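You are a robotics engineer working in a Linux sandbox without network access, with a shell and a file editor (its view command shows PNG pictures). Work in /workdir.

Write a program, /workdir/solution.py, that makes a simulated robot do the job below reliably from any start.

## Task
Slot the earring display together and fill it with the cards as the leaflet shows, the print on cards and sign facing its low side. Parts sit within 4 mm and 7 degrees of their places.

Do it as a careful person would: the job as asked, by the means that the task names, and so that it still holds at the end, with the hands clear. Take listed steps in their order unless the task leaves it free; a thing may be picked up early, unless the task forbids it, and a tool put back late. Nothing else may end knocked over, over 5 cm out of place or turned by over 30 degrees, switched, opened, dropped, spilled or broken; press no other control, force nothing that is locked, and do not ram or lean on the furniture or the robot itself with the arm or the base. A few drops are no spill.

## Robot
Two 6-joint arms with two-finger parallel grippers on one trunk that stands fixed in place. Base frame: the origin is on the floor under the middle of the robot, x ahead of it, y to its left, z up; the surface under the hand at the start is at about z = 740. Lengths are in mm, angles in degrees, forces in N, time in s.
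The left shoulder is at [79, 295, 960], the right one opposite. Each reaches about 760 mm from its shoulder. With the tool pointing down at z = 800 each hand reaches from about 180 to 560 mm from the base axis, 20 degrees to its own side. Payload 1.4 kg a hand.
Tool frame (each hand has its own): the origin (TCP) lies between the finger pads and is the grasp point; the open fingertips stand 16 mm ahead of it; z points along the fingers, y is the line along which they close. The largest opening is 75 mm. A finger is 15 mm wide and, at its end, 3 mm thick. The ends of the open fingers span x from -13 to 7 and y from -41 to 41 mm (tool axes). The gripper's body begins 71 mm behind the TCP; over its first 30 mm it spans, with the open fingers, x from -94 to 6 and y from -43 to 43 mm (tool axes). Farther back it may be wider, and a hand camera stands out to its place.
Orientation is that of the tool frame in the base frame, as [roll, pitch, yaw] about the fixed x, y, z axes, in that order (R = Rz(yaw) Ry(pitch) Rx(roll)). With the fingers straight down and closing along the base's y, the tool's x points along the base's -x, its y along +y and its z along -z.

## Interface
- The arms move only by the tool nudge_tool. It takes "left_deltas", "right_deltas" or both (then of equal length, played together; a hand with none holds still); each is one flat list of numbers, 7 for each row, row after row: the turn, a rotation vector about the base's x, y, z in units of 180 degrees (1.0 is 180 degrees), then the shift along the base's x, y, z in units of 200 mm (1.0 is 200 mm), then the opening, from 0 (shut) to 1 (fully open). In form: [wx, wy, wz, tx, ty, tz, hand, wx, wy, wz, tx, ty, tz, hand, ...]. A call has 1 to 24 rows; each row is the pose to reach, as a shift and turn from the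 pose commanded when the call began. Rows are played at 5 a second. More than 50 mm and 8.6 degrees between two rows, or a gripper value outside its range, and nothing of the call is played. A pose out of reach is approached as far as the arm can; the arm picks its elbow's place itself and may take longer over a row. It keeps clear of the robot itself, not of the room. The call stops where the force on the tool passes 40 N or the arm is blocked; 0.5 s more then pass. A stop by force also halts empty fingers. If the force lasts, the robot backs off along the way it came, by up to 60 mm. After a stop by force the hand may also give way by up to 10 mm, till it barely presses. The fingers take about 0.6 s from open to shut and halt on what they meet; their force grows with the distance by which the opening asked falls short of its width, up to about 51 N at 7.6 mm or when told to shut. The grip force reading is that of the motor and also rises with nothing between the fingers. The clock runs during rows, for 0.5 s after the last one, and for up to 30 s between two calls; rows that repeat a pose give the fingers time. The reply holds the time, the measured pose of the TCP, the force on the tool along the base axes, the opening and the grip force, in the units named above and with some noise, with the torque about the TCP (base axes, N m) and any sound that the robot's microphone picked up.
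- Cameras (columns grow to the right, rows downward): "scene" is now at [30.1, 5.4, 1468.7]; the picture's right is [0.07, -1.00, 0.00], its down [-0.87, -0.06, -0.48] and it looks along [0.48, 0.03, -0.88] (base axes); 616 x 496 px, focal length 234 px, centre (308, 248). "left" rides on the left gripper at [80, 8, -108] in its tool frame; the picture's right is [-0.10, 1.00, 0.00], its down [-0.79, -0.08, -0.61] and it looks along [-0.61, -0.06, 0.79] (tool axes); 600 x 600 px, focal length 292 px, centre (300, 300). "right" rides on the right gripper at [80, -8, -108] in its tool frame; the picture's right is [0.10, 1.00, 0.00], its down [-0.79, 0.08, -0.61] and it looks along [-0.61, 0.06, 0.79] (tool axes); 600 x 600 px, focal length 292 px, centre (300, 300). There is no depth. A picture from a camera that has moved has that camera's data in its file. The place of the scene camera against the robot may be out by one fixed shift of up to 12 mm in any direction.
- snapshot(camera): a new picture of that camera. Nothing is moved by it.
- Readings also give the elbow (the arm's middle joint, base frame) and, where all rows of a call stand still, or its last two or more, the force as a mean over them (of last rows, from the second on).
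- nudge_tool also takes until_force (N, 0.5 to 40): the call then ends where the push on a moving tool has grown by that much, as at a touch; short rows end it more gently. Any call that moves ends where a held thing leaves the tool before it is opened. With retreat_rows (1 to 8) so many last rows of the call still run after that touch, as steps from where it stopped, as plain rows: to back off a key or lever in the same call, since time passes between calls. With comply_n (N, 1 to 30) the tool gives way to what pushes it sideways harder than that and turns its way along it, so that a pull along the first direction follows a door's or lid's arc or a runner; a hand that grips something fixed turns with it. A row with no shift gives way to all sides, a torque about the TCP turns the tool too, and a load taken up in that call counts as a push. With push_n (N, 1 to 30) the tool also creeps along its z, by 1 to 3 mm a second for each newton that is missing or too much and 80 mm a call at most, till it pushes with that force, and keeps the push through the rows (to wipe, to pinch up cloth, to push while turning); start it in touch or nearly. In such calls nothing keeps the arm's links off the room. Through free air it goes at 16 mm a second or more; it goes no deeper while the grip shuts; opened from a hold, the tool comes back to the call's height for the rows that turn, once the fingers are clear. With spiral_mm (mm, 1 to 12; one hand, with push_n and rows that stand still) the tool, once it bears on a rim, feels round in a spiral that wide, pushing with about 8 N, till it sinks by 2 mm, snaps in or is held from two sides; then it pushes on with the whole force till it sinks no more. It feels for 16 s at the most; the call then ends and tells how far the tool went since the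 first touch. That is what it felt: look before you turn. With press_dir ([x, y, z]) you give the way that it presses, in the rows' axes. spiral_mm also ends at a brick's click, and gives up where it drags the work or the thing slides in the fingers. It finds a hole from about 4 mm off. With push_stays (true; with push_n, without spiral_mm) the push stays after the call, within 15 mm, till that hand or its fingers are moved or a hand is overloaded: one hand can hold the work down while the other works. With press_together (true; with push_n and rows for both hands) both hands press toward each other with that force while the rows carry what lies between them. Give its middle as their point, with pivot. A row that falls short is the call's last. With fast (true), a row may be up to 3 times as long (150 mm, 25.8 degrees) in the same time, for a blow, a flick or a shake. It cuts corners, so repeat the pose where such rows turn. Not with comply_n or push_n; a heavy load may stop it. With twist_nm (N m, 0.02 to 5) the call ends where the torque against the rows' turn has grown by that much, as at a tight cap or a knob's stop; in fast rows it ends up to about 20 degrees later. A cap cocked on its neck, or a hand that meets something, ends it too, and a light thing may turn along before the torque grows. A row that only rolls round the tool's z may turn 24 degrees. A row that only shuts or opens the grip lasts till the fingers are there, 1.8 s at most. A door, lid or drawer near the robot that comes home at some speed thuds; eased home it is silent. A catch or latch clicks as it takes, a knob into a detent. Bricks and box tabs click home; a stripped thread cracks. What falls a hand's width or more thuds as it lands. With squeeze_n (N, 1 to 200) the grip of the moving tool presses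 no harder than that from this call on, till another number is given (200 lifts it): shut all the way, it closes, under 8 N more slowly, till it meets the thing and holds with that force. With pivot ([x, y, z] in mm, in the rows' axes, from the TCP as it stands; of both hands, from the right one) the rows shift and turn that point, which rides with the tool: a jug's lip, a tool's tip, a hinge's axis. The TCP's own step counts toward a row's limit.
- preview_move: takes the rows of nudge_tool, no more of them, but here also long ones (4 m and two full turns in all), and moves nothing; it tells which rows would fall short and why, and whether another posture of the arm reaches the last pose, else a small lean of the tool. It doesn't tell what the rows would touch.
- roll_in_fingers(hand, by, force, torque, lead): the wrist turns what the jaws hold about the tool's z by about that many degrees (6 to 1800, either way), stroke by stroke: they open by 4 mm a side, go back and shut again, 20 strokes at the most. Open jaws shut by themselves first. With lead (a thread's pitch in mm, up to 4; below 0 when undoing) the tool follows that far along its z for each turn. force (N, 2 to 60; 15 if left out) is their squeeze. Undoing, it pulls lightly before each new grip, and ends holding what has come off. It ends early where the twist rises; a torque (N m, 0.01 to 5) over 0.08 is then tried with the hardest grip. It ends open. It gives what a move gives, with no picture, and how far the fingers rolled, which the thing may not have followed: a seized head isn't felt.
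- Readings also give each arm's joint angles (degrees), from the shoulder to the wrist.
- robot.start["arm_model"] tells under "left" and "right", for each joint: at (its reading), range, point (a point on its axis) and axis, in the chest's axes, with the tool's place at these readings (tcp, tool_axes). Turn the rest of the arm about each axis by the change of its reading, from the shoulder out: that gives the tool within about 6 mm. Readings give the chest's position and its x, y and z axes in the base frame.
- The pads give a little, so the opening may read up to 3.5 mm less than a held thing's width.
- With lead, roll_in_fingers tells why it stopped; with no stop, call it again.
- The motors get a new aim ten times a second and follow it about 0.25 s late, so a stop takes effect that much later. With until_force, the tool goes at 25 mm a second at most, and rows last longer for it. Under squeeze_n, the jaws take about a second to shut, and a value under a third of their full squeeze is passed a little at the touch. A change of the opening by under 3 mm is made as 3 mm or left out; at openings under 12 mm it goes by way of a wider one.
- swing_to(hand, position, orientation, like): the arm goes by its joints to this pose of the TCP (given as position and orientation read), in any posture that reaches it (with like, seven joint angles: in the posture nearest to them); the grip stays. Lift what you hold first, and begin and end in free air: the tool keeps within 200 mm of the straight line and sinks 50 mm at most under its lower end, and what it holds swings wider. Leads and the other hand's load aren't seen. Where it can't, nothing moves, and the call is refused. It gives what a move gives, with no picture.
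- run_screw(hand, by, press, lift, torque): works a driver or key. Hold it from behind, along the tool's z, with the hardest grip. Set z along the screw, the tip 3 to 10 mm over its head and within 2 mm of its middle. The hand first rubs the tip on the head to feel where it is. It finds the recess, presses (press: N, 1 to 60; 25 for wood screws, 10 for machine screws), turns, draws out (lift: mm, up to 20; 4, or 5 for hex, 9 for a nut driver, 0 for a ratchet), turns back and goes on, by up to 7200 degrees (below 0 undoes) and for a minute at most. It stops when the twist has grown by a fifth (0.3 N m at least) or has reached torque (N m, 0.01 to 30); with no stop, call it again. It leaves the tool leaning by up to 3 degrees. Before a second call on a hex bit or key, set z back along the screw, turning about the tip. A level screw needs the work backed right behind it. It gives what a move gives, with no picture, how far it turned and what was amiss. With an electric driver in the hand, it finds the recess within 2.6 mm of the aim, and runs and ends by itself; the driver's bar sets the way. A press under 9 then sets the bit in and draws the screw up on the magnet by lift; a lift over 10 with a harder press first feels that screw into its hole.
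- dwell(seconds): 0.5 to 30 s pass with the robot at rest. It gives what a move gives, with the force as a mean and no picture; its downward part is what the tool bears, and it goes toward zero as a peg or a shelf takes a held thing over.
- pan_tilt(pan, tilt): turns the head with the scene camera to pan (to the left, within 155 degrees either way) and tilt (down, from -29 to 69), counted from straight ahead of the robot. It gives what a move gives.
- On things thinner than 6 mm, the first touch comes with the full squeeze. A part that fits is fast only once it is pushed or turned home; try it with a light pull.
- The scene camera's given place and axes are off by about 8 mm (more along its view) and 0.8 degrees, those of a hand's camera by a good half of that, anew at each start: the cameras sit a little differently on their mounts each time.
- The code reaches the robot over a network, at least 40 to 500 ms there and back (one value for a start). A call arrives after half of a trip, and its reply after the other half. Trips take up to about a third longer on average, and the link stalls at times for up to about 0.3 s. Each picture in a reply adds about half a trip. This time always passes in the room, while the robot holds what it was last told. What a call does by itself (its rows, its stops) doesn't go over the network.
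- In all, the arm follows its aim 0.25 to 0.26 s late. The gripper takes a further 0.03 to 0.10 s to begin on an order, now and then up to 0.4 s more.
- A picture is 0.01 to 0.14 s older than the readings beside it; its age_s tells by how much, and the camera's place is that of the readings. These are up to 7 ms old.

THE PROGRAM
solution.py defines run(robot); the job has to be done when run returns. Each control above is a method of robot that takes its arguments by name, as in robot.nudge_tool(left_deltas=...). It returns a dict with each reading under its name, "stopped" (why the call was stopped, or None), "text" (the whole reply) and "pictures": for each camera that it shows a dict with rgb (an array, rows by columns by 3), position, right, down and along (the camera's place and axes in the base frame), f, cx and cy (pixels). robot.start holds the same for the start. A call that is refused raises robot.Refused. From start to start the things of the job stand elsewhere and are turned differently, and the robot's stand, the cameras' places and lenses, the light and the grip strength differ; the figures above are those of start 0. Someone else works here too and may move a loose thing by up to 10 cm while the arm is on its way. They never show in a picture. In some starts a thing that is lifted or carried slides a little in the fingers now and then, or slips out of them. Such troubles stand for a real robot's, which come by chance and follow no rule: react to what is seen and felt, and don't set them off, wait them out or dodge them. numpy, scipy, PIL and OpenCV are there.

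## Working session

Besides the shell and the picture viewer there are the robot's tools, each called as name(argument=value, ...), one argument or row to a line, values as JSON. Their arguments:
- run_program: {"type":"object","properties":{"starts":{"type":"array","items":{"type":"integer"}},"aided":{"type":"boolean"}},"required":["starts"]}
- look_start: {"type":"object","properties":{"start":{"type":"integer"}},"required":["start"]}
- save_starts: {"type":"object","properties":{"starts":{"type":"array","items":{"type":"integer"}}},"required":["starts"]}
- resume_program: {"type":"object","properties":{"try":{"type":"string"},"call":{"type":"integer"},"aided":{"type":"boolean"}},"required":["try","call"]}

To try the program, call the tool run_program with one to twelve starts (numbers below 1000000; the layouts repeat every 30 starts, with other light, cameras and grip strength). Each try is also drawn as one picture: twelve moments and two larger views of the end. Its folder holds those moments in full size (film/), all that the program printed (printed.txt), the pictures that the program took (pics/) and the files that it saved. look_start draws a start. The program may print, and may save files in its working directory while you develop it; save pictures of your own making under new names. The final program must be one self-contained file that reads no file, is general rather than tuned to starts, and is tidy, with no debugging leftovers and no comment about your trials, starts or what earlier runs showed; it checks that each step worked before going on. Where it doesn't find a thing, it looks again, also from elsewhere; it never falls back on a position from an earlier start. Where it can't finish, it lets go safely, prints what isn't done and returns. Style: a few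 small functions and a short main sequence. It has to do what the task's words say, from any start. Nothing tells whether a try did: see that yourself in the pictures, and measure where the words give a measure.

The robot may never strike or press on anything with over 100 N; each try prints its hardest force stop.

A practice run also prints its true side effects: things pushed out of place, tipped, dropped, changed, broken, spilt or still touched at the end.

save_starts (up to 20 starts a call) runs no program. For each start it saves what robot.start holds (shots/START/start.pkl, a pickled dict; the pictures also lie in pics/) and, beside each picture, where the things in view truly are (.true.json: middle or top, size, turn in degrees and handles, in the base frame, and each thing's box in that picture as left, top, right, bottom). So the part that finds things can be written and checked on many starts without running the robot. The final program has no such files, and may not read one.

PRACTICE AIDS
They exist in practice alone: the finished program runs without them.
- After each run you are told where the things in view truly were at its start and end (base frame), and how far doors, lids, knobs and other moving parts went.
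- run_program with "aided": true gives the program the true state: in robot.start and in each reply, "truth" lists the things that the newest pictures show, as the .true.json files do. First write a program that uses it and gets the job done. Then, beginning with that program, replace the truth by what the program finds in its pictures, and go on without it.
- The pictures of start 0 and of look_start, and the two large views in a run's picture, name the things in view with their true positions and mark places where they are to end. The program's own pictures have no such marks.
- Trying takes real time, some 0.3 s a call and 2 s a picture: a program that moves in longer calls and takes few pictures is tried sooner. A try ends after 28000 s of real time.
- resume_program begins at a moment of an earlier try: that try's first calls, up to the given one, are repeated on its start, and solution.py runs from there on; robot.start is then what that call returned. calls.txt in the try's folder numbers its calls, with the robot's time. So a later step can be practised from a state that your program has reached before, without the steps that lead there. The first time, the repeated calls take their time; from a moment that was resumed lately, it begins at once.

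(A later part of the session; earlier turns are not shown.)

```bash
cd /workdir && cat src/p7*.py
```

```text
# ---------------------------------------------------------------- taking and setting in parts

def grips(spots, tilts, frames=(np.eye(4),)):
    """Tool poses on a board's faces, tilted in its plane, each with how unhandy it is."""
    return [(cost + abs(tilt) / 20 + abs(frame[2, 1]) * 5, frame @ pose(x, 0, z, rz=flip) @ pose(ry=180 - tilt * np.cos(flip * RAD)))
            for frame in frames for x, z, cost in spots for tilt in tilts for flip in (0, 180)]


# how a part is held: the grips, and the fingers' gap, open and shut
Handle = namedtuple("Handle", "grips opening width")
HANDLES = {
    SIDE: Handle(grips([(22, 88, 0), (25, 95, 0.5), (15, 82, 0.5), (32, 86, 0.5)], (25, 32, 39, 46, 53))
                 + grips([(62, 168, 9), (-8, 58, 9), (-52, 31, 9)], (0, -20, 20, -40, 40)), 20, 6),
    RAIL: Handle(grips([(x, z, abs(x) / 25 + z - 20) for x in (0, -30, 30, -60, 60) for z in (20, 23)],
                       (0, -15, 15, -28, 28, -40, 40))
                 + grips([(x, 13, 7 + abs(x) / 25) for x in (0, -50, 50)], (0, -25, 25),
                         [pose(z=7.5 + abs(lean) / 6, rx=lean) for lean in (-27, -20, -12, 12, 20, 27)]), 32, 18),
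    CARD: Handle(grips([(0, 59, 0)], (0, -10, 10, -20, 20, -30, 30, -38, 38)), 14, 1.5),
    SIGN: Handle(grips([(x, 42, abs(x) / 25) for x in (0, -25, 25, -50, 50)], (0, -12, 12, -24, 24, -36, 36, -48, 48)), 16, 3),
    BASE: Handle(grips([(x, 29, abs(x) / 40) for x in (0, -40, 40)], (0, -20, 20, -35, 35),
                       [pose(112, rz=90), pose(-112, rz=-90)]), 22, 12.5)}
Plan = namedtuple("Plan", "arm grip cost spare goal merit", defaults=(None, 0))
# how a part goes in: how deep, with what force; and along and across its slot, the play and the height of the rim
Joint = namedtuple("Joint", "depth force play rims")
JOINTS = {SIDE: Joint(14.5, 11, (0.9, 0.8), (14.5, 14.5)), RAIL: Joint(10.5, 7, (1.5, 0.8), (4, 7)),
          CARD: Joint(10, 5, (0.9, 0.9), (10, 10)), SIGN: Joint(14, 5, (12, 0.8), (14, 14))}
# where to try a part next that has not gone in, along and across its slot
NUDGES = [(0, 0), (0, 0), (0, 0.8), (0, -0.8), (1.0, 0), (-1.0, 0)]
DOWN = np.array([0, 0, -1.0])


class Seat:
    """Where a part of some shape belongs: on one thing or across two."""

    def __init__(self, shape, bearers, place):
        self.shape, self.bearers, self.place, self.mends = shape, bearers, place, 0
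        self.depth, self.force, self.play, self.rims = map(np.array, JOINTS[shape])
        self.parent = bearers[0] if len(bearers) == 1 else bearers[0].parent
        self.anchors = list({self.parent.bearer, *bearers})
        self.span = min(shape.size[0] / 2, 100)

    @property
    def pose(self):
        if len(self.bearers) == 1:
            return self.parent.pose @ self.place
        a, b = ((side.pose @ self.place)[:3, 3] for side in self.bearers)
        along = unit(b - a)
        across = unit(np.cross(self.parent.pose[:3, 2], along))
        middle = (a + b) / 2
        if self.shape is SIGN:
            middle = middle - along * moved(inv(self.parent.pose), middle)[0] / 2
        return np.r_[np.c_[along, across, np.cross(along, across), middle], [(0, 0, 0, 1)]]

    def offset(self, part):
        return unpose(inv(self.pose) @ part.pose)

    def ends(self, part):
        """The two ends of a part's foot, and how far each is off its place, in the seat's axes."""
        feet = np.array([(-self.span, 0, 0), (self.span, 0, 0)])
        ends, places = moved(part.pose, feet), moved(self.pose, feet)
        if self.shape is RAIL:
            places = np.array([(side.pose @ self.place)[:3, 3] for side in self.bearers])
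        return ends, (ends - places) @ self.pose[:3, :3]

    def height(self, part):
        """How far the higher end of a part is from being home."""
        return self.ends(part)[1][:, 2].max()

    def holds(self, part):
        """Does a part sit right? An end that pressing does not keep down may stand a little higher."""
        high = min(2.2 + 0.7 * self.mends, 4.4)
        return abs(self.height(part)) < high and (abs(self.offset(part)) < (2.8, 2.5, 2.8, 6, 3, 3)).all()

    def easing(self, part, play, force):
        """Light pushes that slide the ends of a part off the rims that they are caught on; none if they are not."""
        ends, offs = self.ends(part)
        caught = (offs[:, 2:] > self.rims - 2) & (abs(offs[:, :2]) > play * self.play)
        if not caught.any():
            return []
        worst = np.argmax(abs(offs[:, 0]) * caught[:, 0])
        shares = caught / np.maximum(caught.sum(0), 1)
        shares[:, 0] = caught[:, 0] & (np.arange(2) == worst)
        sideways = -force * (np.sign(offs[:, :2]) * shares) @ self.pose[:3, :2].T
        return [(ends[caught.any(1)].mean(0), 2.5 * DOWN), *zip(ends, sideways)]


def reach(arm, tool):
    """How many degrees the joints have to spare at a tool pose and a little over it."""
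    spare = arm.leeway(arm.joints(tool))
    return spare if spare < 0 else min(spare, arm.leeway(arm.joints(raised(tool, 28))), 12)


def aimed(plan, goal):
    """A plan carried on to a goal; a stretched arm is not steady there, and a leaning hand is only good on the table."""
    tool = goal @ plan.grip
    spare = min(plan.spare, reach(plan.arm, tool))
    if spare < 0.5 or (abs(plan.grip[2, 1]) > 0.1 and goal[2, 3] > TABLE_Z + 5):
        return plan._replace(merit=-99)
    return plan._replace(goal=goal, merit=spare / 2 - plan.cost - max(66 - plan.arm.joints(tool)[2], 0) / 8)


class Handling(Survey):
    """Takes parts from where they are to their seats."""

    def takings(self, part, shift=np.eye(4)):
        """The arms and grips that reach a part, or would after a shift."""
        if part.parent in self.arms:
            return [Plan(part.parent, inv(part.seat), 0, 12)]
        plans = [Plan(arm, grip, cost, reach(arm, shift @ level(part.pose) @ grip))
                 for arm in self.arms if not arm.held for cost, grip in HANDLES[part.shape].grips]
        return [plan for plan in plans if plan.spare > 0.5]

    def bare_way(self, arm, part, place, tool):
        """The way of the open hand from a part at a place out to free air, and the room on it."""
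        solids = moved(place, part.shape.solids) if part is not self.base else NOTHING
        clear = self.clearance(arm, [part], solids, alone=True)
        return self.way_out(arm, clear, tool, jaws(HANDLES[part.shape].opening))

    def laden_way(self, arm, part, place, tool):
        """The way of the hand with a part from over a place out to free air, and the room on it."""
        hand = np.concatenate([jaws(part.shape.size[1]), moved(inv(tool) @ place, part.shape.solids)])
        return self.way_out(arm, self.clearance(arm, [part], alone=True), tool, hand, 20)

    def plan(self, part, goals, near=None):
        """The best way of holding a part on its way to one of these poses, or where it is near a point; or None."""
        here, best = level(part.pose), None
        options = [aimed(plan, goal) for plan in self.takings(part) for goal in goals]
        if near is not None:
            options = [plan._replace(merit=plan.merit - norm((here @ plan.grip)[:2, 3] - near[:2]) / 8) for plan in options]
        for plan in sorted((plan for plan in options if plan.merit > -99), key=lambda plan: -plan.merit):
            room, need = 8, max(best.merit - plan.merit, 0) if best else 0
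            for way in (self.bare_way, self.laden_way)[:1 if near is not None else 2]:
                for place in (plan.goal, here)[:1 if plan.arm.held else 2]:
                    if room > need:
                        room = min(room, way(plan.arm, part, place, place @ plan.grip)[1])
            if room > need:
                best = plan._replace(merit=plan.merit + room)
        return best

    def withdraw(self, arm, part):
        """Open the fingers and take them away from a part."""
        arm.grip(HANDLES[part.shape].opening)
        way = self.bare_way(arm, part, part.pose, arm.pose)[0]
        arm.follow(way[1:] if way else [arm.joints(raised(arm.pose, height)) for height in (10, 25, 40)], pace=16)
        arm.claim = NOTHING

    def close_on(self, part, plan):
        """Put the fingers round a part and shut them; False if it is not there."""
        arm, grip, handle, bearer = plan.arm, plan.grip, HANDLES[part.shape], part.bearer
        way = self.bare_way(arm, part, level(part.pose), level(part.pose) @ grip)[0]
        if way is None:
            return False
        arm.grip(handle.opening)
        self.travel(arm, way[-1], way)
        if not self.confirm(arm, bearer):
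            return False
        way = self.bare_way(arm, part, level(part.pose), level(part.pose) @ grip)[0] or way
        if len(way) > 4:
            arm.follow(way[:2:-1], pace=16)
            if not self.confirm(arm, bearer):
                return False
        over = arm.tool(way[2])[:3, 3] - arm.tool(way[0])[:3, 3]
        arm.hover(pose(*over) @ level(part.pose), grip, (1.5, 1.0, 2.5, 1, 1, 1))
        arm.pull(level(part.pose) @ grip)
        if (arm.pose @ inv(grip) - part.pose)[2, 3] > 1.5:
            arm.pull(level(part.pose) @ grip)
        off = unpose(grip @ inv(arm.pose) @ part.pose) * (1, 0, 1, 0, 1, 0)
        arm.grip(0)
        self.touch(bearer, 4)
        if not max(handle.width - 2.5, 0.3) < arm.opening < handle.width * (1 + abs(grip[2, 1])) + 1.5:
            self.withdraw(arm, part)
            return False
        part.put(arm, inv(grip) @ pose(*off), 1.3 * PINCHED)
        arm.held = part
        return True

    def take(self, part, goals):
        """Lift a part so that it can go to one of these poses; gives the arm and that pose."""
        for _ in range(4):
            plan = self.plan(part, goals())
            if plan is None:
                raise Trouble(f"the {part.name} is out of reach")
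            arm = plan.arm
            if not arm.held and self.close_on(part, plan):
                self.seats.pop(part, None)
                rise = [arm.joints(raised(arm.pose, height)) for height in (4, 10)]
                arm.follow(rise + (self.laden_way(arm, part, part.pose, arm.pose)[0] or []), pace=12)
            if arm.held:
                return arm, plan.goal
        raise Trouble(f"the {part.name} could not be taken")

    def carry(self, arm, part, goal):
        """Bring a held part to the free air by a pose; gives the way on from there."""
        tool = goal @ inv(part.seat)
        way = self.laden_way(arm, part, goal, tool)[0] or [arm.joints(raised(tool, rise)) for rise in (20, 26)]
        if arm.leeway(way[1]) < -2:
            raise Trouble(f"the place of the {part.name} is out of reach")
        self.travel(arm, way[-1], way)
        arm.claim = arm.body(way[0], arm.hand)
        part.doubt(3 * PINCHED)
        return way[:0:-1]

    def release(self, arm, part, parent):
        arm.relax()
        if parent is self.table:
            part.put(parent, self.lying(part.pose), ROUGH)
        else:
            part.put(parent, inv(parent.pose) @ part.pose, 1.5 * SLOTTED[part.shape])
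        arm.held = None
        self.withdraw(arm, part)

    def inspect(self, arm, part):
        """See from both hands how a part stands on the display or to it; False if either is not made out."""
        self.touch(self.base, 0.7)
        part.doubt(self.slack(part))
        found = [self.look(self.view(eye)) for eye in (self.other(arm), arm)]
        return all(max(shares[thing] or 0 for shares in found) > 0.33 for thing in (part, self.base))

    def behold(self, arm, part, seat, elsewhere=False):
        """Bring the other hand to where it sees a part at its seat, and inspect it."""
        eye = self.other(arm)
        for attempt in range(4):
            self.watch(eye, part, seat.anchors, elsewhere or attempt > 0)
            if self.inspect(arm, part):
                return
            part.doubt(5 * self.slack(part))
            before = self.base.pose
            if self.locate(self.view(eye), self.base) and norm((self.base.pose - before)[:3, 3]) > 10:
                raise Trouble("the display has been moved")
        raise Trouble(f"the {part.name} cannot be made out")

    def bear(self, arm, part, pushes):
        """Push on a part, ease off, and see what came of it."""
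        arm.press(*pushes)
        arm.press((arm.pose[:3, 3], DOWN))
        self.inspect(arm, part)

    def press_home(self, arm, part, seat, point):
        """Ease a part into its slot and press on a point of it, ever harder, until it is seen to be home."""
        eases, presses, play = [1.5, 2.7, 3.9, 3.9], [1, 1.7, 2.3, 2.3], 1
        while presses and abs(seat.ends(part)[1][:, 1]).max() < 6 and abs(seat.offset(part)[0]) < 6:
            if eases and seat.easing(part, play, 0):
                self.bear(arm, part, seat.easing(part, play, eases.pop(0)))
            elif seat.easing(part, 1.3, 0) or (play < 1 and seat.offset(part)[2] > seat.depth - 2):
                break
            else:
                self.bear(arm, part, [(point, seat.force * presses.pop(0) * DOWN)])
                play = 0.5
                if seat.height(part) < 1.6:
                    break

    def lean(self):
        """How far the two sides lean along the base, on average."""
        return np.mean([(inv(self.base.pose) @ side.pose)[0, 2] for side in self.sides]) / RAD

    def square(self, arm, rail):
        """Push the sides upright by a held rail, keeping it down meanwhile."""
        height = (rail.pose - self.base.pose)[2, 3]
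        for attempt in range(5):
            lean, point = self.lean(), rail.pose[:3, 3]
            force = (3 + 2 * abs(lean) + 1.3 * attempt) * 92 / height
            if abs(lean) < 0.5 or force > 12:
                return
            for side in self.sides:
                side.doubt((0, 0, 0, 1, 0, 0))
            self.bear(arm, rail, [(point, 14 * DOWN), (point, -np.sign(lean) * min(force, 10) * self.base.pose[:3, 0])])

    def lift_out(self, arm, part, seat):
        arm.relax()
        arm.follow([arm.joints(raised(arm.pose, rise)) for rise in np.linspace(2, seat.depth + 14 - seat.offset(part)[2], 5)], pace=10)
        part.doubt(3 * PINCHED)

    def insert(self, arm, part, seat):
        """Lower a held part at its seat until it goes in, and press it home."""
        for attempt, nudge in enumerate(NUDGES):
            self.behold(arm, part, seat, elsewhere=attempt > 0)
            arm.hover(raised(seat.pose, seat.depth + 6), inv(part.seat), 3)
            self.inspect(arm, part)
            aim = seat.pose @ pose(*nudge)
            arm.hover(raised(aim, seat.depth + 4.5), inv(part.seat), (0.7, 0.6, 3, 1.0, 0.6, 1.5), seat.span)
            arm.pull(raised(aim, seat.depth - 8) @ inv(part.seat), pace=3)
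            self.inspect(arm, part)
            self.press_home(arm, part, seat, part.pose[:3, 3])
            if seat.height(part) < (4.4 if part.shape is RAIL else 2.2):
                return
            self.lift_out(arm, part, seat)
        raise Trouble(f"the {part.name} does not go in")

    def fit_in(self, part, seat):
        turns = (0, 180) if part.shape is RAIL else (0,)
        arm, goal = self.take(part, lambda: [seat.pose @ pose(rz=turn) for turn in turns])
        if goal[:3, 0] @ seat.pose[:3, 0] < 0:
            part.put(arm, part.seat @ pose(rz=180), 1.3 * PINCHED)
        way = self.carry(arm, part, seat.pose)
        if not self.inspect(arm, part):
            self.behold(arm, part, seat)
        arm.follow(way, pace=16)
        self.insert(arm, part, seat)
        self.seats[part] = seat
        self.leave(arm, part)
        self.mend()

    def leave(self, arm, part):
        """Let go of a part that has been set in."""
        if part.shape is RAIL:
            self.square(arm, part)
        self.release(arm, part, self.seats[part].parent)
        self.inspect(arm, part)

    def reseat(self, part):
        """Press a part home again, by itself or by what stands on it; or else take it out and set it in anew."""
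        seat, load = self.seats[part], [other for other in self.seats if part in self.seats[other].bearers]
        high = moved(part.pose, np.clip(-100 * seat.offset(part)[4], -seat.span, seat.span) * np.eye(3)[0])
        plans = [(plan.merit + other.shape.size[1] ** 0.5, other, plan)
                 for other in [part] + load if (plan := self.plan(other, [level(other.pose)], high))]
        if not plans:
            raise Trouble(f"the {part.name} does not sit right and is out of reach")
        _, handle, plan = max(plans, key=lambda p: p[0])
        if self.close_on(handle, plan):
            arm = plan.arm
            self.behold(arm, part, seat)
            if seat.height(part) > 1.6:
                self.press_home(arm, part, seat, arm.pose[:3, 3])
            seat.mends += 1
            if not (load or seat.holds(part) or part.shape is RAIL and seat.height(part) < 4.4):
                del self.seats[part]
                self.lift_out(arm, part, seat)
                self.insert(arm, part, seat)
                self.seats[part] = seat
            self.leave(arm, handle)

    def mend(self):
        """See to it that all parts that have been set in sit right."""
        for _ in range(6):
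            faulty = [part for part, seat in self.seats.items() if not seat.holds(part)]
            if not faulty:
                return
            self.behold(self.right, faulty[0], self.seats[faulty[0]], elsewhere=True)
            if not self.seats[faulty[0]].holds(faulty[0]):
                self.reseat(faulty[0])
        raise Trouble(f"the {faulty[0].name} does not sit right")

    def recover(self):
        """After a mishap: get the hands clear, and find all that may have moved."""
        for arm in self.arms:
            part, arm.claim = arm.held, NOTHING
            if part and arm.opening < 0.3:
                arm.held = None
                self.things.remove(part)
                part.put(self.table, self.lying(part.pose), ROUGH)
            elif part is self.base or part in self.seats:
                self.release(arm, part, self.seats[part].parent if part in self.seats else self.table)
            if self.clearance(arm, alone=True)(arm.true_q, arm.hand) < FREE:
                arm.follow([arm.joints(raised(arm.pose, rise)) for rise in (5, 15, 30)], pace=12)
        view = self.overview(0)
        shares = self.look(view)
        for thing in [self.base, self.stand, self.holder] + self.rails:
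            if thing.parent is self.table and (shares.get(thing) or 0) < 0.4 and not self.locate(view, thing):
                self.search(thing)
```

```bash
cd /workdir && cat src/p8*.py
```

```text
# ---------------------------------------------------------------- the display

SIDE_Z = 7.5
NOTCHES = ((36, 85), (-8, 55), (-52, 25))
CARD_Z = 8.0
POST_NOTCH = (62, 162)
HARD = 4.0
# on the base: the two sides, the sign, and the cards in the corners
PLACES = ([pose(x, 0, SIDE_Z, rz=90) for x in (-100, 100)] + [pose(0, POST_NOTCH[0], SIDE_Z + POST_NOTCH[1])]
          + [pose(x, y, SIDE_Z + z + CARD_Z) for x in (-62, 62) for y, z in NOTCHES[::2]])
# shut fingers laid over the far top edge of a rail, leaning along its y, the way that they draw it
HOOKS = grips([(x, 16 - over, abs(x) / 15 + 12 / over) for x in (0, -25, 25) for over in (12, 7, 3)], (0, -20, 20),
              [pose(0, -9, 18, rx=-lean) @ pose(y=-4) for lean in (20, 33, 46)])


def footprint(place, shape, border):
    """Points all over the ground that a thing covers, with a border."""
    x, y = shape.size[:2] / 2 + border
    return moved(place, np.mgrid[-x:x:21j, -y:y:9j, :1].reshape(3, -1).T)


def slide(stops):
    """Close poses on the table through these poses."""
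    path = []
    for a, b in zip(stops, stops[1:]):
        shift, turn = (b - a)[:3, 3], heading(inv(a) @ b)
        count = int((norm(shift) + 2 * abs(turn)) / 12) + 1
        path += [pose(*shift * k / count) @ a @ pose(rz=turn * k / count) for k in range(1, count + 1)]
    return path


class Display(Handling):
    """The steps of the leaflet."""

    def __init__(self, robot):
        super().__init__(robot)
        self.drawn = np.zeros(2)

    def holder_shift(self, site, obstacles):
        """The shift of the card holder, if any, after which all cards are easy to bring to a site."""
        def worst(shift):
            return min(max((reach(arm, shift @ level(card.pose) @ grip) - 3 * cost for arm, cost, grip in holds), default=0) for card in cards)
        cards = [card for card in self.cards if card.parent is self.holder]
        holds = [(arm, cost, grip) for arm in self.arms for cost, grip in HANDLES[CARD].grips
                 if min(max(reach(arm, site @ place @ grip) for place in row) for row in (PLACES[3::2], PLACES[4::2])) > 3]
        shifts = [pose(far * np.cos(turn * RAD), far * np.sin(turn * RAD)) for far in (22, 33, 55, 75) for turn in range(90, 241, 15)]
        shifts = [shift for shift in shifts if gap(moved(shift, self.holder.solids), obstacles) > 8
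                  and self.free[cell_of(footprint(shift @ self.holder.pose, CARD_HOLDER, 15))].all()]
        return max([np.eye(4)] + shifts, key=lambda s: min(worst(s), 7) - np.sqrt(norm(s[:3, 3])) / 2 + s[1, 3] / 50)

    def sites(self):
        """Places for the base on the free table, each with how well the hardest part can be set in there."""
        shift = self.holder_shift(pose(350, -20, TABLE_Z, rz=-90), self.stand.solids)
        holders = np.concatenate([self.stand.solids, self.holder.solids, moved(shift, self.holder.solids)])
        frame, hand = np.concatenate([moved(place, SIDE.solids) for place in PLACES[:2]]), np.concatenate([jaws(14), PALM])
        takings = [self.takings(part) for part in self.sides + [self.sign]]
        arm = min(self.arms, key=lambda a: norm((a.shoulder - self.holder.pose)[:2, 3]))
        plans = [plan for plan in self.takings(self.cards[4], shift) if plan.arm is arm]
        takings += [[plan for plan in plans if gap(moved(place @ plan.grip, hand), frame) > 5] for place in PLACES[3:]]

        def handiness(site):
            merits = []
            for place, plans in zip(PLACES, takings):
                merits.append(-99)
                for plan in plans:
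                    if plan.spare / 2 - plan.cost > merits[-1]:
                        merits[-1] = max(merits[-1], aimed(plan, site @ place).merit)
            post = min(norm(moved(site, np.array([-100, 62, 0])) - (shift @ card.pose)[:3, 3]) for card in self.cards)
            return 1.2 * min(merits[:5] + [(post - 85) / 8]) + np.clip(min(merits[5:]), 0, 3)
        sites, tried = [], self.random.uniform((260, -170, -120), (460, 90, -60), (4000, 3))
        for count in (200, 320):
            for x, y, yaw in tried:
                site = pose(x, y, self.table.pose[2, 3], rz=yaw)
                if len(sites) < count and self.free[cell_of(footprint(site, BASE, 2))].all():
                    room = gap(moved(site, BASE.solids), holders)
                    if room > 10:
                        sites.append((handiness(site) + room / 30, site))
            sites.sort(key=lambda s: -s[0])
            tried = [unpose(site)[[0, 1, 5]] + self.random.normal(0, (8, 8, 3)) for _, site in sites[:10] * 40]
        return sites

    def path_to(self, site):
        """A way for the base to slide to a site past the holders, or None."""
        here, holders = level(self.base.pose), np.concatenate([self.stand.solids, self.holder.solids])
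        need = min(13, gap(self.base.solids, holders), gap(moved(site, BASE.solids), holders)) - 1
        for size in np.linspace(0, 1, 60):
            end = site if abs(heading(inv(here) @ site)) < 90 + 20 * size * self.random.normal() else site @ pose(rz=180)
            direct = slide([here, end])
            middle = pose(*self.random.normal(0, 70 * size, 2)) @ direct[len(direct) // 2] @ pose(rz=self.random.normal(0, 40 * size))
            path = slide([here, middle, end])
            if all(gap(moved(place, BASE.solids), holders) > need and self.free[cell_of(footprint(place, BASE, -5))].all() for place in path):
                return path
        return None

    def in_the_way(self, path):
        swept = np.concatenate([moved(place, BASE.solids) for place in path])
        return [rail for rail in self.rails if rail.parent in self.arms] or [rail for rail in self.rails if gap(rail.solids, swept) < 18], swept

    def choose_path(self):
        """The way of the base to a site where the hands reach all seats."""
        best = -50, None
        for merit, site in self.sites()[::3]:
            for part, place in zip(self.sides + [self.sign], PLACES):
                plan = self.plan(part, [site @ place]) if merit > best[0] else None
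                merit = min(merit, plan.merit - 6) if plan else -99
            path = self.path_to(site) if merit > best[0] else None
            if path:
                best = max(best, (merit - len(path) / 30 - 0.2 * len(self.in_the_way(path)[0]), path), key=lambda b: b[0])
        if best[1] is None:
            raise Trouble("there is no place within reach to build the display")
        return best[1]

    def ease(self, rail, place):
        """How easy a rail would be to take from a place."""
        best = -9
        for plan in sorted(self.takings(rail, place @ inv(level(rail.pose))), key=lambda plan: plan.cost - plan.spare / 2):
            merit = plan.spare / 2 - plan.cost
            if merit + 8 > best and (room := self.bare_way(plan.arm, rail, place, place @ plan.grip)[1]) > 0:
                best = max(best, merit + min(room, 8))
        return best

    def raking(self, rail):
        """The best way of drawing a rail over the table to where it is easier to take, or None."""
        others, now, options = self.solids(rail), self.ease(rail, level(rail.pose)), []
        for here in (level(rail.pose), level(rail.pose) @ pose(rz=180)) if now < 7 else ():
            path = list(itertools.takewhile(lambda place: gap(moved(place, RAIL.solids), others) > 6, slide([here, here @ pose(y=100)])))
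            gains = [self.ease(rail, place) - now - k / 4 for k, place in enumerate(path)]
            for arm in (arm for arm in self.arms if not arm.held and max(gains, default=0) > 3):
                clear = self.clearance(arm, [rail], alone=True)
                for cost, hook in HOOKS:
                    spare = reach(arm, here @ hook)
                    steps = list(itertools.takewhile(lambda place: min(spare, reach(arm, place @ hook)) > 1
                                                     and clear(arm.joints(place @ hook), jaws(0)) > 2, path))
                    if max(gains[:len(steps)], default=0) > 3:
                        last = np.argmax(gains[:len(steps)])
                        options.append(Plan(arm, hook, cost, spare, [here] + path[:last + 1], gains[last] + spare / 4 - cost))
        for plan in sorted(options, key=lambda plan: -plan.merit):
            if all(self.hook_way(plan.arm, rail, place @ plan.grip)[1] > 2 for place in (plan.goal[0], plan.goal[-1])):
                return plan
        return None

    def hook_way(self, arm, rail, tool):
        return self.way_out(arm, self.clearance(arm, [rail], alone=True), tool, jaws(0))

    def rake(self, rail, plan):
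        arm, before = plan.arm, level(rail.pose)
        way = self.hook_way(arm, rail, plan.goal[0] @ plan.grip)[0]
        arm.grip(0)
        self.travel(arm, way[-1], way)
        if self.confirm(arm, rail):
            path = [level(rail.pose) @ inv(before) @ place for place in plan.goal]
            way = self.hook_way(arm, rail, path[0] @ plan.grip)[0] or way
            arm.follow(way[:0:-1], pace=16)
            arm.follow([arm.joints(raised(place, -2) @ plan.grip) for place in path], pace=7)
            rail.put(self.table, self.lying(path[-1]), ROUGH)
            arm.follow(self.hook_way(arm, rail, path[-1] @ plan.grip)[0] or [arm.joints(raised(arm.pose, 30))], pace=16)
            self.confirm(arm, rail)

    def bring_near(self, rail):
        """Rake a rail nearer to the hands if it is awkward to take where it lies."""
        for _ in range(3):
            if rail.parent is not self.table or not (plan := self.raking(rail)):
                return
            self.rake(rail, plan)

    def put_aside(self, rail, swept):
        """Lay a rail where it is easy to take and out of the way of the base."""
        self.bring_near(rail)
        others, places = np.concatenate([self.solids(rail), swept]), []
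        for x, y, yaw in self.random.uniform((230, -560, -180), (600, 560, 180), (8000, 3)):
            place = pose(x, y, self.table.pose[2, 3], rz=yaw - 10 * np.sin(4 * yaw * RAD))
            room = gap(moved(place, RAIL.solids), others, 45) if self.free[cell_of(footprint(place, RAIL, 14))].all() else 0
            if room > 26:
                spare = max(reach(arm, place @ grip) for arm in self.arms for _, grip in HANDLES[RAIL].grips[:2])
                places.append((room / 10 + spare - norm((place - rail.pose)[:3, 3]) / 150, place))
        places = [place for _, place in sorted(places, key=lambda p: -p[0])]
        for first in range(0, len(places), 4):
            if self.plan(rail, places[first:first + 4]):
                arm, goal = self.take(rail, lambda: places[first:first + 4])
                way = self.carry(arm, rail, goal)
                self.look(self.view(arm))
                arm.follow(way, pace=16)
                arm.hover(raised(goal, 5), inv(rail.seat), (4, 4, 2.5, 1.5, 0.8, 3))
                arm.pull(raised(arm.pose, goal[2, 3] - rail.pose[2, 3] - 2))
                self.release(arm, rail, self.table)
                return self.confirm(arm, rail)
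        raise Trouble("there is no room to put a rail aside")

    def hauling(self, path):
        """The hold on an end wall of the base that takes it farthest along a path."""
        best = -99, None
        for plan in self.takings(self.base):
            arm, clear, steps = plan.arm, self.clearance(plan.arm, [self.base], alone=True), 0
            for place in path:
                q = arm.joints(place @ plan.grip)
                if arm.leeway(q) < 4 or clear(q, jaws(22)) < 7:
                    break
                steps += 1
            merit = steps + plan.spare / 4 - plan.cost
            if steps and merit > best[0] and self.bare_way(arm, self.base, None, self.base.pose @ plan.grip)[1] > 2:
                best = merit, plan._replace(goal=path[:steps])
        if best[1] is None:
            raise Trouble("the base is out of reach")
        return best[1]

    def haul(self, plan):
        """Slide the base by an end wall."""
        base, arm = self.base, plan.arm
        self.travel(arm, arm.true_q, [arm.joints(place @ plan.grip) for place in plan.goal])
        if not self.close_on(base, plan):
            return False
        for place in plan.goal + plan.goal[-1:] * 4:
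            if place is not plan.goal[-1] or norm(unpose(inv(place) @ base.pose)[[0, 1, 5]]) > 3:
                arm.pull(place @ inv(base.seat))
        self.release(arm, base, self.table)
        return self.confirm(arm, base)

    def set_base(self):
        """Slide the base to where both hands can work on it, its front towards the robot."""
        for rail in self.rails:
            self.bring_near(rail)
        path = self.choose_path()
        for _ in range(10):
            off = unpose(inv(path[-1]) @ self.base.pose)
            if norm(off[:2]) < 10 and abs(off[5]) < 3:
                if self.base.pose[0, 1] < 0:
                    self.base.put(self.table, self.base.seat @ pose(rz=180), LYING)
                return
            rails, swept = self.in_the_way(path)
            if rails:
                self.put_aside(rails[0], swept)
            else:
                self.haul(self.hauling(path))
                path = self.path_to(path[-1]) or self.choose_path()
        raise Trouble("the base does not slide to its place")

    def set_sides(self):
        self.mend()
        for side, place in zip(self.sides, PLACES):
            if side not in self.seats:
                self.fit_in(side, Seat(SIDE, [self.base], place))

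    def set_rails(self):
        """The top rail comes first, as it holds the sides at the right distance for the others."""
        self.mend()
        for number, (y, z) in enumerate(NOTCHES):
            seat, loose = Seat(RAIL, self.sides, pose(y, 0, z)), self.rails[number:]
            if loose[0] not in self.seats:
                handy = [rail for rail in loose if self.plan(rail, [seat.pose, seat.pose @ pose(rz=180)])]
                if not handy:
                    self.put_aside(loose[0], NOTHING)
                self.rails[number:] = sorted(loose, key=lambda rail: rail not in handy)
                self.fit_in(self.rails[number], seat)
        if abs(self.lean()) > 1:
            self.reseat(self.rails[0])

    def slots(self, colour):
        """The free seats for cards of a colour."""
        seats = [Seat(CARD, [self.rails[CARD_COLOURS.index(colour)]], pose(x, 0, CARD_Z)) for x in (-62, 0, 62)]
        return [seat for seat in seats if all(norm(seat.offset(part)[:3]) > 15 for part in self.seats if part.shape is CARD)]

    def draw_holder(self, shift):
        """Slide the card holder by one of its cards."""
        holder, before = self.holder, self.holder.pose
        cards = sorted(self.group(holder)[1:], key=lambda card: norm(card.local[:2, 3] - (0, -20)))
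        card, plan = next(((c, plan) for c in cards if (plan := self.plan(c, [shift @ level(c.pose)]))), (None, None))
        if plan is None or not self.close_on(card, plan):
            raise Trouble("the card holder could not be taken hold of")
        slot, place = pose(*(inv(before) @ card.pose)[:2, 3], 6), shift @ holder.pose
        try:
            for step in slide([holder.pose, place]) + [place] * 3:
                if step is not place or norm((card.pose - place @ slot)[:2, 3]) > 4:
                    plan.arm.pull(step @ slot @ inv(card.seat))
        finally:
            holder.put(self.table, self.lying(card.pose @ inv(slot)), ROUGH)
            self.drawn += (holder.pose - before)[:2, 3]
            self.release(plan.arm, card, holder)
            card.put(holder, slot, SLOTTED[CARD])
        self.confirm(plan.arm, holder)

    def next_card(self, colour):
        """Share out the free slots among the cards, and give the farthest card with its slot.

        Where a card cannot be brought to a free slot, one that is in already moves on to make room for it.
        """
        def merit(card, seat):
            plan = self.plan(card, [seat.pose])
            return plan.merit if plan else -99
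        seats = self.slots(colour)
        cards = [arm.held for arm in self.arms if arm.held] or [c for c in self.cards if c.colour == colour and c not in self.seats]
        merits = np.array([[merit(card, seat) for seat in seats] for card in cards])
        pairs = sorted(zip(*linear_sum_assignment(np.exp(-merits / 4))), key=lambda pair: merits[pair])
        card, seat, worst = cards[pairs[0][0]], seats[pairs[0][1]], merits[pairs[0]]
        for other in self.seats:
            if (worst < HARD and other.colour == colour and card.parent not in self.arms and merit(other, seat) > HARD
                    and any(aimed(plan, other.pose).merit + 5 > max(worst, 0) for plan in self.takings(card))):
                return other, seat
        k, j = max(np.argwhere(merits > HARD) if worst < HARD < merits.max() else pairs,
                   key=lambda pair: cards[pair[0]].local[1, 3] + merits[tuple(pair)] / 10)
        return cards[k], seats[j]

    def set_cards(self, colour):
        """Draw the holder near if need be, and slide it back before its last card is taken."""
        self.mend()
        while self.slots(colour):
            waiting = len(self.group(self.holder)) - 1
            if waiting > 1 and not any(arm.held for arm in self.arms):
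                shift = self.holder_shift(self.base.pose, self.solids(*self.group(self.holder)))
                if shift[:2, 3].any():
                    self.draw_holder(shift)
            elif waiting == 1 and norm(self.drawn) > 38 and not any(arm.held for arm in self.arms):
                self.draw_holder(pose(*unit(self.drawn) * 22 - self.drawn))
            self.fit_in(*self.next_card(colour))

    def set_sign(self):
        self.mend()
        if self.sign not in self.seats:
            self.fit_in(self.sign, Seat(SIGN, self.sides, pose(POST_NOTCH[0], 0, POST_NOTCH[1])))

    def check(self):
        """Look the whole display over from both hands, and take them away."""
        for arm in self.arms:
            for rail in self.rails[::2]:
                self.behold(arm, rail, self.seats[rail], elsewhere=True)
            self.mend()
            self.park()

    def persist(self, step, *arguments):
        """Do a step; after a mishap, put things in order and go on with it."""
        for attempts_left in range(5, -1, -1):
            try:
                if attempts_left < 5:
                    self.recover()
                return step(*arguments)
            except Trouble:
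                if not attempts_left:
                    raise


def leaflet(display):
    """The steps in their order: what each is called, and how it is done."""
    return ([("finding the parts", display.survey), ("the base", display.set_base), ("the sides", display.set_sides),
             ("the rails", display.set_rails)]
            + [(f"the {colour} cards", display.set_cards, colour) for colour in CARD_COLOURS]
            + [("the sign", display.set_sign), ("the last check", display.check)])


def run(robot):
    display = Display(robot)
    steps = leaflet(display)
    try:
        while steps:
            display.persist(*steps[0][1:])
            del steps[0]
    except (Trouble, robot.Refused) as trouble:
        print(f"Stopped, as {trouble}. Not done: {', '.join(step[0] for step in steps)}.")
```

```bash
cd /workdir && cat src/p3*.py src/p6*.py
```

```text
# ---------------------------------------------------------------- finding edges in pictures

# log(red / green), log(blue / green), and how far from these a colour may be
COLOURS = {"wood": (0.25, -0.42, 0.25), "walnut": (0.25, -0.22, 0.25), "white": (0.08, -0.13, 0.18),
           "red": (1.0, -0.15, 0.55), "yellow": (0.22, -1.1, 0.5), "green": (-0.42, -0.65, 0.4),
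           "blue": (-0.05, 0.15, 0.3), "black": (0.06, -0.1, 0.3), "table": (-0.12, -0.10, 0.16)}


def likeness(rgb, colour):
    """From 0 to 1: how well pixels go with a colour, whatever the shade."""
    red, blue, room = COLOURS[colour]
    logs = np.log(np.maximum(rgb, 0) + 6)
    off = ((logs[..., 0] - logs[..., 1] - red) ** 2 + (logs[..., 2] - logs[..., 1] - blue) ** 2) / room ** 2
    like = 1 / (1 + off ** 2)
    if colour in ("black", "white"):
        bright = np.clip((rgb[..., 1] - 55) / 30, 0, 1)
        like *= bright if colour == "white" else 1 - bright
    return like


class Lens:
    def __init__(self, f=292.0, cx=300.0, cy=300.0):
        self.f, self.centre = f, np.array([cx, cy]) - 0.5

    def project(self, points):
        return points[..., :2] / np.maximum(points[..., 2:], 1) * self.f + self.centre


class View(Lens):
    """A picture with its camera."""

    def __init__(self, picture, camera):
        super().__init__(picture["f"], picture["cx"], picture["cy"])
        self.camera, self.rgb = camera, cv2.GaussianBlur(picture["rgb"].astype(np.float32), (0, 0), 0.5)

    def at(self, pixels):
        pixels = pixels.astype(np.float32)
        return cv2.remap(self.rgb, pixels[..., 0], pixels[..., 1], cv2.INTER_LINEAR, borderMode=cv2.BORDER_REPLICATE)


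class Outline:
    """The edge points of a shape that a view shows, and how a small move of the shape shifts them."""

    def __init__(self, view, shape, seen, solids):
        R, eye = seen[:3, :3], inv(seen)[:3, 3]
        points = moved(seen, shape.points)
        pixels = view.project(points)
        facing = ((eye - shape.points)[:, None] * shape.normals).sum(2) > 0
        rays = points / np.maximum(points[:, 2:], 1)
        line = np.cross(rays, shape.along @ R.T)
        line /= np.maximum(norm(line[:, :2], axis=1, keepdims=True), 1e-6)
        rate = line @ R * view.f / np.maximum(points[:, 2:], 1)
        faces = -(rate[:, None] * shape.normals[:, ::-1]).sum(2) * shape.widths
        outward = -np.sign(np.where(facing[:, 0], faces[:, 0], faces[:, 1]))[:, None]
        crease = facing.all(1)
        keep = (facing.any(1) & (points[:, 2] > 30) & (pixels > 4).all(1) & (pixels < 2 * view.centre - 4).all(1)
                & ~(crease & (abs(faces).min(1) < 2.5)) & (norm(np.cross(unit(points), shape.along @ R.T), axis=1) > 0.15))
        if len(solids) and keep.any():
            keep[keep] = ~hidden(eye, shape.points[keep], solids)
        self.pixels, self.across, self.crease = pixels[keep], (line[:, :2] * outward)[keep], crease[keep]
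        self.points, rate = shape.points[keep], (rate * outward)[keep]
        self.rates = np.c_[rate, np.cross(self.points, rate) * RAD]
        self.edge = shape.edge[keep]
        self.mates = np.bincount(self.edge, minlength=1)[self.edge]
        self.share = self.mates ** -0.5 / max((self.mates ** -0.5).sum(), 1e-9)

    def information(self, found=1.0):
        weight = found / (0.16 + 0.05 * self.mates)
        return weight, self.rates.T @ (self.rates * weight[:, None])

    def search(self, view, colour, reach):
        """For each point, the offsets and merits of the likeliest edges across it."""
        steps = np.arange(-reach - 3, reach + 3.1, 0.5)
        pixels = self.pixels[:, None] + steps[:, None] * self.across[:, None]
        along = (self.across[:, ::-1] * (-1, 1))[:, None]
        rgb = (view.at(pixels - along) + view.at(pixels) + view.at(pixels + along)) / 3
        slope = norm(rgb[:, 6:-4] - rgb[:, 4:-6], axis=2)
        like = likeness(rgb, colour)
        inner, outer = np.maximum(like[:, 2:-10], like[:, :-12]), like[:, 10:-2]
        left, peak, right = slope[:, :-2], slope[:, 1:-1], slope[:, 2:]
        inner, outer = inner[:, :peak.shape[1]], outer[:, :peak.shape[1]]
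        contrast = (peak / (rgb[:, 6:-6].mean(2) + 30)) ** 2
        merit = contrast / (contrast + 0.07 ** 2) * ((peak > left) & (peak >= right))
        merit *= 0.1 + 0.9 * inner * np.where(self.crease[:, None], outer, 1 - 0.3 * outer)
        offsets = steps[6:-6] + 0.25 * (left - right) / np.minimum(left - 2 * peak + right, -1e-6)
        best = np.argsort(-merit, axis=1)[:, :2 + int(reach // 8)]
        return np.take_along_axis(offsets, best, 1), np.take_along_axis(merit, best, 1)


def align(outline, offsets, merits, root, prior, reach):
    """The moves (as root @ z, z near prior) that lay most of an outline on found edges, the best first."""
    A = outline.rates @ root
    blur = max(reach / 8, 0.6)

    def agreement(z, width):
        return merits / (1 + ((offsets - (z @ A.T)[..., None]) / width) ** 2) ** 2

    def worth(z, width):
        return 60 * agreement(z, width).max(2) @ outline.share - 0.5 * ((z - prior) ** 2).sum(1)

    z = np.zeros((1, 6))
    if reach > 3:
        tried = prior + 1.3 * np.random.default_rng(0).normal(size=(int(40 * reach), 6))
        z = np.r_[z, tried[np.argsort(-worth(tried, 2 * blur))[:int(6 + reach ** 2 / 40)]]]
    for width in np.geomspace(1.3 * blur + 0.4, 1, 10):
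        found = agreement(z, width)
        target = (found ** 2 * offsets).sum(2) / ((found ** 2).sum(2) + 1e-12)
        weight = outline.information()[0] * found.max(2) / width ** 2
        z = np.linalg.solve(A.T @ (weight[..., None] * A) + np.eye(6), ((weight * target) @ A + prior)[..., None])[..., 0]
    found, chosen = agreement(z, 1.5).max(2), []
    for k in np.argsort(-worth(z, 1)):
        if len(chosen) < 1 + reach // 12 and all(abs(A @ (z[k] - z[other])).max() > 3 for other in chosen):
            chosen.append(k)
    return [(z[k], found[k], target[k]) for k in chosen]


Match = namedtuple("Match", "quality surprise seen information pull")


def match(view, thing, solids, loose=0.0):
    """The best place for a thing's outline near where it is believed to be, or None if it is not in view."""
    root = np.linalg.cholesky(thing.belief.spread(view.camera, thing) + np.diag(np.square(loose) + np.full(6, 1e-6)))

    def refine(seen, total, limit):
        outline = Outline(view, thing.shape, seen, solids)
        if len(outline.pixels) >= 6:
            reach = np.clip(np.ceil(3 * norm(outline.rates @ root, axis=1).max() + 1), 3, limit)
            for z, found, target in align(outline, *outline.search(view, thing.colour, reach), root, -total, reach):
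                if limit > 3:
                    yield from refine(seen @ pose(*(root @ z)), total + z, 20 if reach > 40 else 6 if reach > 6 else 3)
                else:
                    weight, information = outline.information(found)
                    yield Match(found @ outline.share, (total + z) @ (total + z), seen, information, outline.rates.T @ (weight * target))
    matches = refine(thing.belief.between(view.camera, thing)[0], np.zeros(6), 100)
    return max(matches, key=lambda m: 120 * m.quality - m.surprise, default=None)


def fit(view, thing, solids, least=0.3, loose=None):
    """Correct the belief by a thing's outline, and give the share of it that was found.

    Where that is poor, or where a hand holds the thing, it may have shifted by about loose.
    """
    solids = moved(inv(thing.pose), solids)
    best = match(view, thing, solids)
    if best is None:
        return None
    if loose is not None and (best.quality < 0.6 or best.surprise > 25 or isinstance(thing.parent, Linkage)):
        wider = match(view, thing, solids, loose)
        if wider and wider.quality > 0.45 and 120 * (wider.quality - best.quality) - wider.surprise + best.surprise > 16:
            thing.doubt(loose)
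            best = wider
    if best.quality < least or best.surprise > 50:
        return 0.0
    thing.belief.observe(view.camera, thing, best.seen, best.information, best.pull)
    return best.quality


# ---------------------------------------------------------------- finding things on the table

TABLE_Z = 740.0
CELL = 3.0
CORNER = np.array([90.0, -750.0])
CELLS = np.dstack(np.mgrid[:300, :500]) * CELL + CORNER


def cell_of(points):
    index = np.clip(np.round((points[..., :2] - CORNER) / CELL).astype(int), 0, np.array(CELLS.shape[:2]) - 1)
    return index[..., 0], index[..., 1]


def grown(mask, size):
    cells = 2 * int(abs(size) / CELL) + 1
    disc = cv2.getStructuringElement(cv2.MORPH_ELLIPSE, (cells, cells))
    return (cv2.dilate if size > 0 else cv2.erode)(mask.astype(np.float32), disc)


def from_above(view, height, solids):
    """The picture laid on a level over the table, and the cells that the solids leave in sight."""
    world = inv(view.camera.pose)
    points = moved(world, np.dstack([CELLS, np.full(CELLS.shape[:2], TABLE_Z + height)]))
    pixels = view.project(points).astype(np.float32)
    sight = np.ones(view.rgb.shape[:2], np.uint8)
    for corners in moved(world, solids):
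        if corners[:, 2].min() > 5:
            cv2.fillConvexPoly(sight, cv2.convexHull(view.project(corners).round().astype(np.int32)), 0)
    sight = cv2.remap(sight, pixels[..., 0], pixels[..., 1], cv2.INTER_NEAREST)
    return view.at(pixels), (sight > 0) & (points[..., 2] > 50)


def bare(rgb, sight):
    """The cells that show the bare table, and the table's usual brightness."""
    logs = np.log(cv2.blur(rgb, (2, 2)) + 6)
    looks = logs - logs[..., 1:2] * (1, 0, 1)
    weight = sight * likeness(rgb, "table") * (norm(CELLS - (430, 0), axis=2) < 400)
    usual = np.median(looks[weight >= 0.6 * weight.max()], 0)
    return (abs(looks - usual) < (0.07, 0.45, 0.1)).all(2), np.exp(usual[1]) - 6


def candidates(view, thing, solids, count=5):
    """The likeliest places on the table of a block of this thing's size and colour."""
    length, width, height = thing.shape.size
    rgb, sight = from_above(view, height, solids)
    table, brightness = bare(rgb, sight)
    shade = rgb[..., 1] / brightness
    like = likeness(rgb, thing.colour) * np.clip((0.9 - shade if thing.colour == "walnut" else shade - 0.45) / 0.25, 0, 1)
    signed = (np.where(table, -1, like) * sight).astype(np.float32)
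    reach = int(np.hypot(length, width) / 2 / CELL) + 8
    offsets = np.dstack(np.mgrid[-reach:reach + 1, -reach:reach + 1]) * CELL
    yaws, scores = np.arange(0, 180, 3), []
    for yaw in yaws:
        outside = (abs(offsets @ pose(rz=yaw)[:2, :2]) - (length / 2, width / 2)).max(2)
        inside, ring = (outside < -1) & (outside > -30), (outside > 4) & (outside < 16)
        kernel = (inside / inside.sum() - ring / ring.sum()).astype(np.float32)
        scores.append(cv2.filter2D(signed, -1, kernel, borderType=cv2.BORDER_CONSTANT))
    best, turn, places = np.max(scores, 0), np.argmax(scores, 0), []
    for _ in range(count):
        at = np.unravel_index(best.argmax(), best.shape)
        if best[at] > 0.5:
            places.append((best[at], pose(*CELLS[at], rz=yaws[turn[at]])))
        best[norm(CELLS - CELLS[at], axis=2) < 0.5 * width + 15] = 0
    return places


def lay_of_land(view, known):
    """Where the table is free to lay things on, and how high unknown things may stand on it and beside it."""
    rgb, sight = from_above(view, 0, known)
    free = np.maximum(grown(grown(bare(rgb, sight)[0], -4), 4), grown(~sight & (abs(CELLS[..., 1]) < 650), 7))
    labels, stats = cv2.connectedComponentsWithStats(grown(grown(free, 13), -13).astype(np.uint8))[1:3]
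    free = labels == 1 + stats[1:, cv2.CC_STAT_AREA].argmax()
    eye = view.camera.pose[:3, 3]
    standing, heights = ~free, np.zeros(free.shape)
    for height in range(20, 301, 20):
        heights[standing] = height
        standing = standing & ~free[cell_of(eye[:2] + (CELLS - eye[:2]) / (1 - height / (eye[2] - TABLE_Z)))]
    broad = grown(grown(free, -25), 25) > 0
    front = np.percentile(CELLS[broad.argmax(0), 0, 0][broad.any(0)], 50)
    middle = CELLS[..., 1][broad & (CELLS[..., 0] < front + 150)]
    beside = np.maximum(middle.min() - CELLS[..., 1], CELLS[..., 1] - middle.max())
    heights = np.where(beside > -50, np.minimum(heights, np.clip(1.5 * beside - 50, 30, 220)), heights)
    heights = np.minimum(heights, np.maximum(0.5 * CELLS[..., 0], 200))
    heights[CELLS[..., 0] < front + 45] = 0
    return free, TABLE_Z + grown(heights, 7)


# ---------------------------------------------------------------- finding the parts

ROUGH = (6, 6, 0.1, 0.02, 0.02, 2.5)
CARD_COLOURS = ("red", "yellow", "green")
SPOTS = [(190, 0), (190, 270), (190, -270), (400, 0), (400, 400), (400, -400), (620, 200), (620, -200)]


class Survey(Bench):
    """Finds the kit at the start, and again whatever has been moved."""

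    def __init__(self, robot):
        super().__init__(robot)

        def loose(name, shape, colour, yaw):
            return Thing(name, shape, colour, self.table, pose(rz=yaw), np.zeros(6))
        self.base = loose("base", BASE, "walnut", -90)
        self.stand = loose("holder of the sides", SIDE_HOLDER, "wood", 0)
        self.holder = loose("card holder", CARD_HOLDER, "wood", -90)
        self.rails = [loose("rail", RAIL, "wood", 90) for _ in range(3)]
        slotted = (0.3, 0.2, 0.1, 0.7, 0.1, 0.2)
        self.sides = [Thing("side", SIDE, "white", self.stand, pose(0, y, 6), slotted) for y in (0, -52)]
        self.sign = Thing("sign", SIGN, "blue", self.stand, pose(0, 52, 6, rz=180), slotted)
        self.cards = [Thing("card", CARD, None, self.holder, pose(x, y, 6), (0.4, 0.3, 0.3, 2.5, 0.3, 0.6))
                      for y in (54.6, -3.4, -61.4) for x in (-66, 0, 66)]
        self.seats = {}

    def lying(self, place):
        """A pose laid flat on the table, as seen from the table."""
        place = inv(self.table.pose) @ place
        return pose(*place[:2, 3], rz=heading(place))

    def group(self, thing):
        """A thing and all that stands on it."""
        return [thing] + [t for t in self.sides + self.rails + self.cards + [self.sign] if t.bearer is thing is not t]

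    def locate(self, view, thing):
        """Search a whole picture for a thing that lies on the table."""
        group, belief, former = self.group(thing), self.belief, (thing.parent, thing.seat)
        solids, trials = self.screens(view.camera, *group), []

        def trial(place):
            thing.put(self.table, place, 40 * LYING)
            belief.observe(view.camera, thing, belief.between(view.camera, thing)[0], np.diag([0.06, 0.06, 0, 0, 0, 0.2]))
            return fit(view, thing, np.concatenate([solids] + [t.solids for t in group])) or 0
        before = belief.x.copy(), belief.P.copy()
        for score, place in candidates(view, thing, solids):
            place = place if place[:2, 0] @ former[1][:2, 0] > 0 else place @ pose(rz=180)
            if gap(moved(self.table.pose @ place, thing.shape.solids), self.solids(*group)) > -6:
                trials.append((trial(place) + score / 2, place))
                belief.x, belief.P = before[0].copy(), before[1].copy()
        merit, place = max(trials, key=lambda t: t[0], default=(0, None))
        if merit < 1.1:
            thing.put(*former, ROUGH)
            return False
        self.things += [t for t in group if t not in self.things]
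        trial(place)
        thing.doubt(3 * LYING)
        return True

    def overview(self, pan):
        self.park()
        self.robot.pan_tilt(pan=pan, tilt=60)
        self.head.doubt((1, 1, 1, 0.1, 0.1, 0.1))
        return self.view()

    def search(self, thing):
        """Look for a thing from the head, and then from the hands all over the table."""
        if any(self.locate(self.overview(pan), thing) for pan in (0, 20, -20)):
            return
        for x, y in SPOTS:
            arm, dummy = self.arms[y < 0], Thing("table", RAIL, None, self.table, pose(x, y, rz=90), [0] * 6)
            self.watch(arm, dummy)
            view = self.view(arm)
            self.look(view)
            if self.locate(view, thing):
                return
        raise Trouble(f"the {thing.name} is nowhere to be seen")

    def confirm(self, arm, thing):
        """Is a thing on the table still where it was? If not, find it."""
        thing.doubt(2 * LYING)
        view = self.view(arm)
        if (self.look(view)[thing] or 0) > 0.4:
            return True
        if not self.locate(view, thing):
            self.search(thing)
        return False

    def tints(self, view):
        """For each card, how much of each colour the picture shows on its upper part."""
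        eye, solids, tints = view.camera.pose[:3, 3], self.screens(view.camera, *self.cards), []
        for card in self.cards:
            points = moved(card.pose, np.mgrid[-15:16:5, :1, 42:55:4].reshape(3, -1).T)
            pixels = view.project(moved(inv(view.camera.pose), points))
            others = np.concatenate([solids] + [c.solids for c in self.cards if c is not card])
            seen = ~hidden(eye, points, others) & (abs(pixels - view.centre) < view.centre).all(1)
            area = abs(unit(eye - points) @ card.pose[:3, 1]) * (view.f / norm(eye - points, axis=1)) ** 2
            tints.append([likeness(view.at(pixels[None])[0], colour) @ (seen * area) for colour in CARD_COLOURS])
        return np.array(tints)

    def survey(self):
        overview = self.overview(0)
        for thing in (self.base, self.stand, self.holder):
            if not self.locate(overview, thing):
                self.search(thing)
        missing = [rail for rail in self.rails if not self.locate(overview, rail)]
        self.free, self.heights = lay_of_land(overview, self.solids()[1:])
        tints = self.tints(overview)
        for arm, holder in zip(self.arms, (self.holder, self.stand)):
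            for thing in (holder, self.base, holder, self.base):
                self.watch(arm, thing, elsewhere=True)
                view = self.view(arm)
                self.look(view)
                tints += self.tints(view)
            self.park()
        for card, column in zip(self.cards, linear_sum_assignment(np.repeat(-unit(tints), 3, 1))[1]):
            card.colour = CARD_COLOURS[column // 3]
            card.name = card.colour + " card"
        self.margin = FREE
        for rail in missing:
            self.search(rail)
        self.free, self.heights = lay_of_land(self.overview(0), self.solids()[1:])
```

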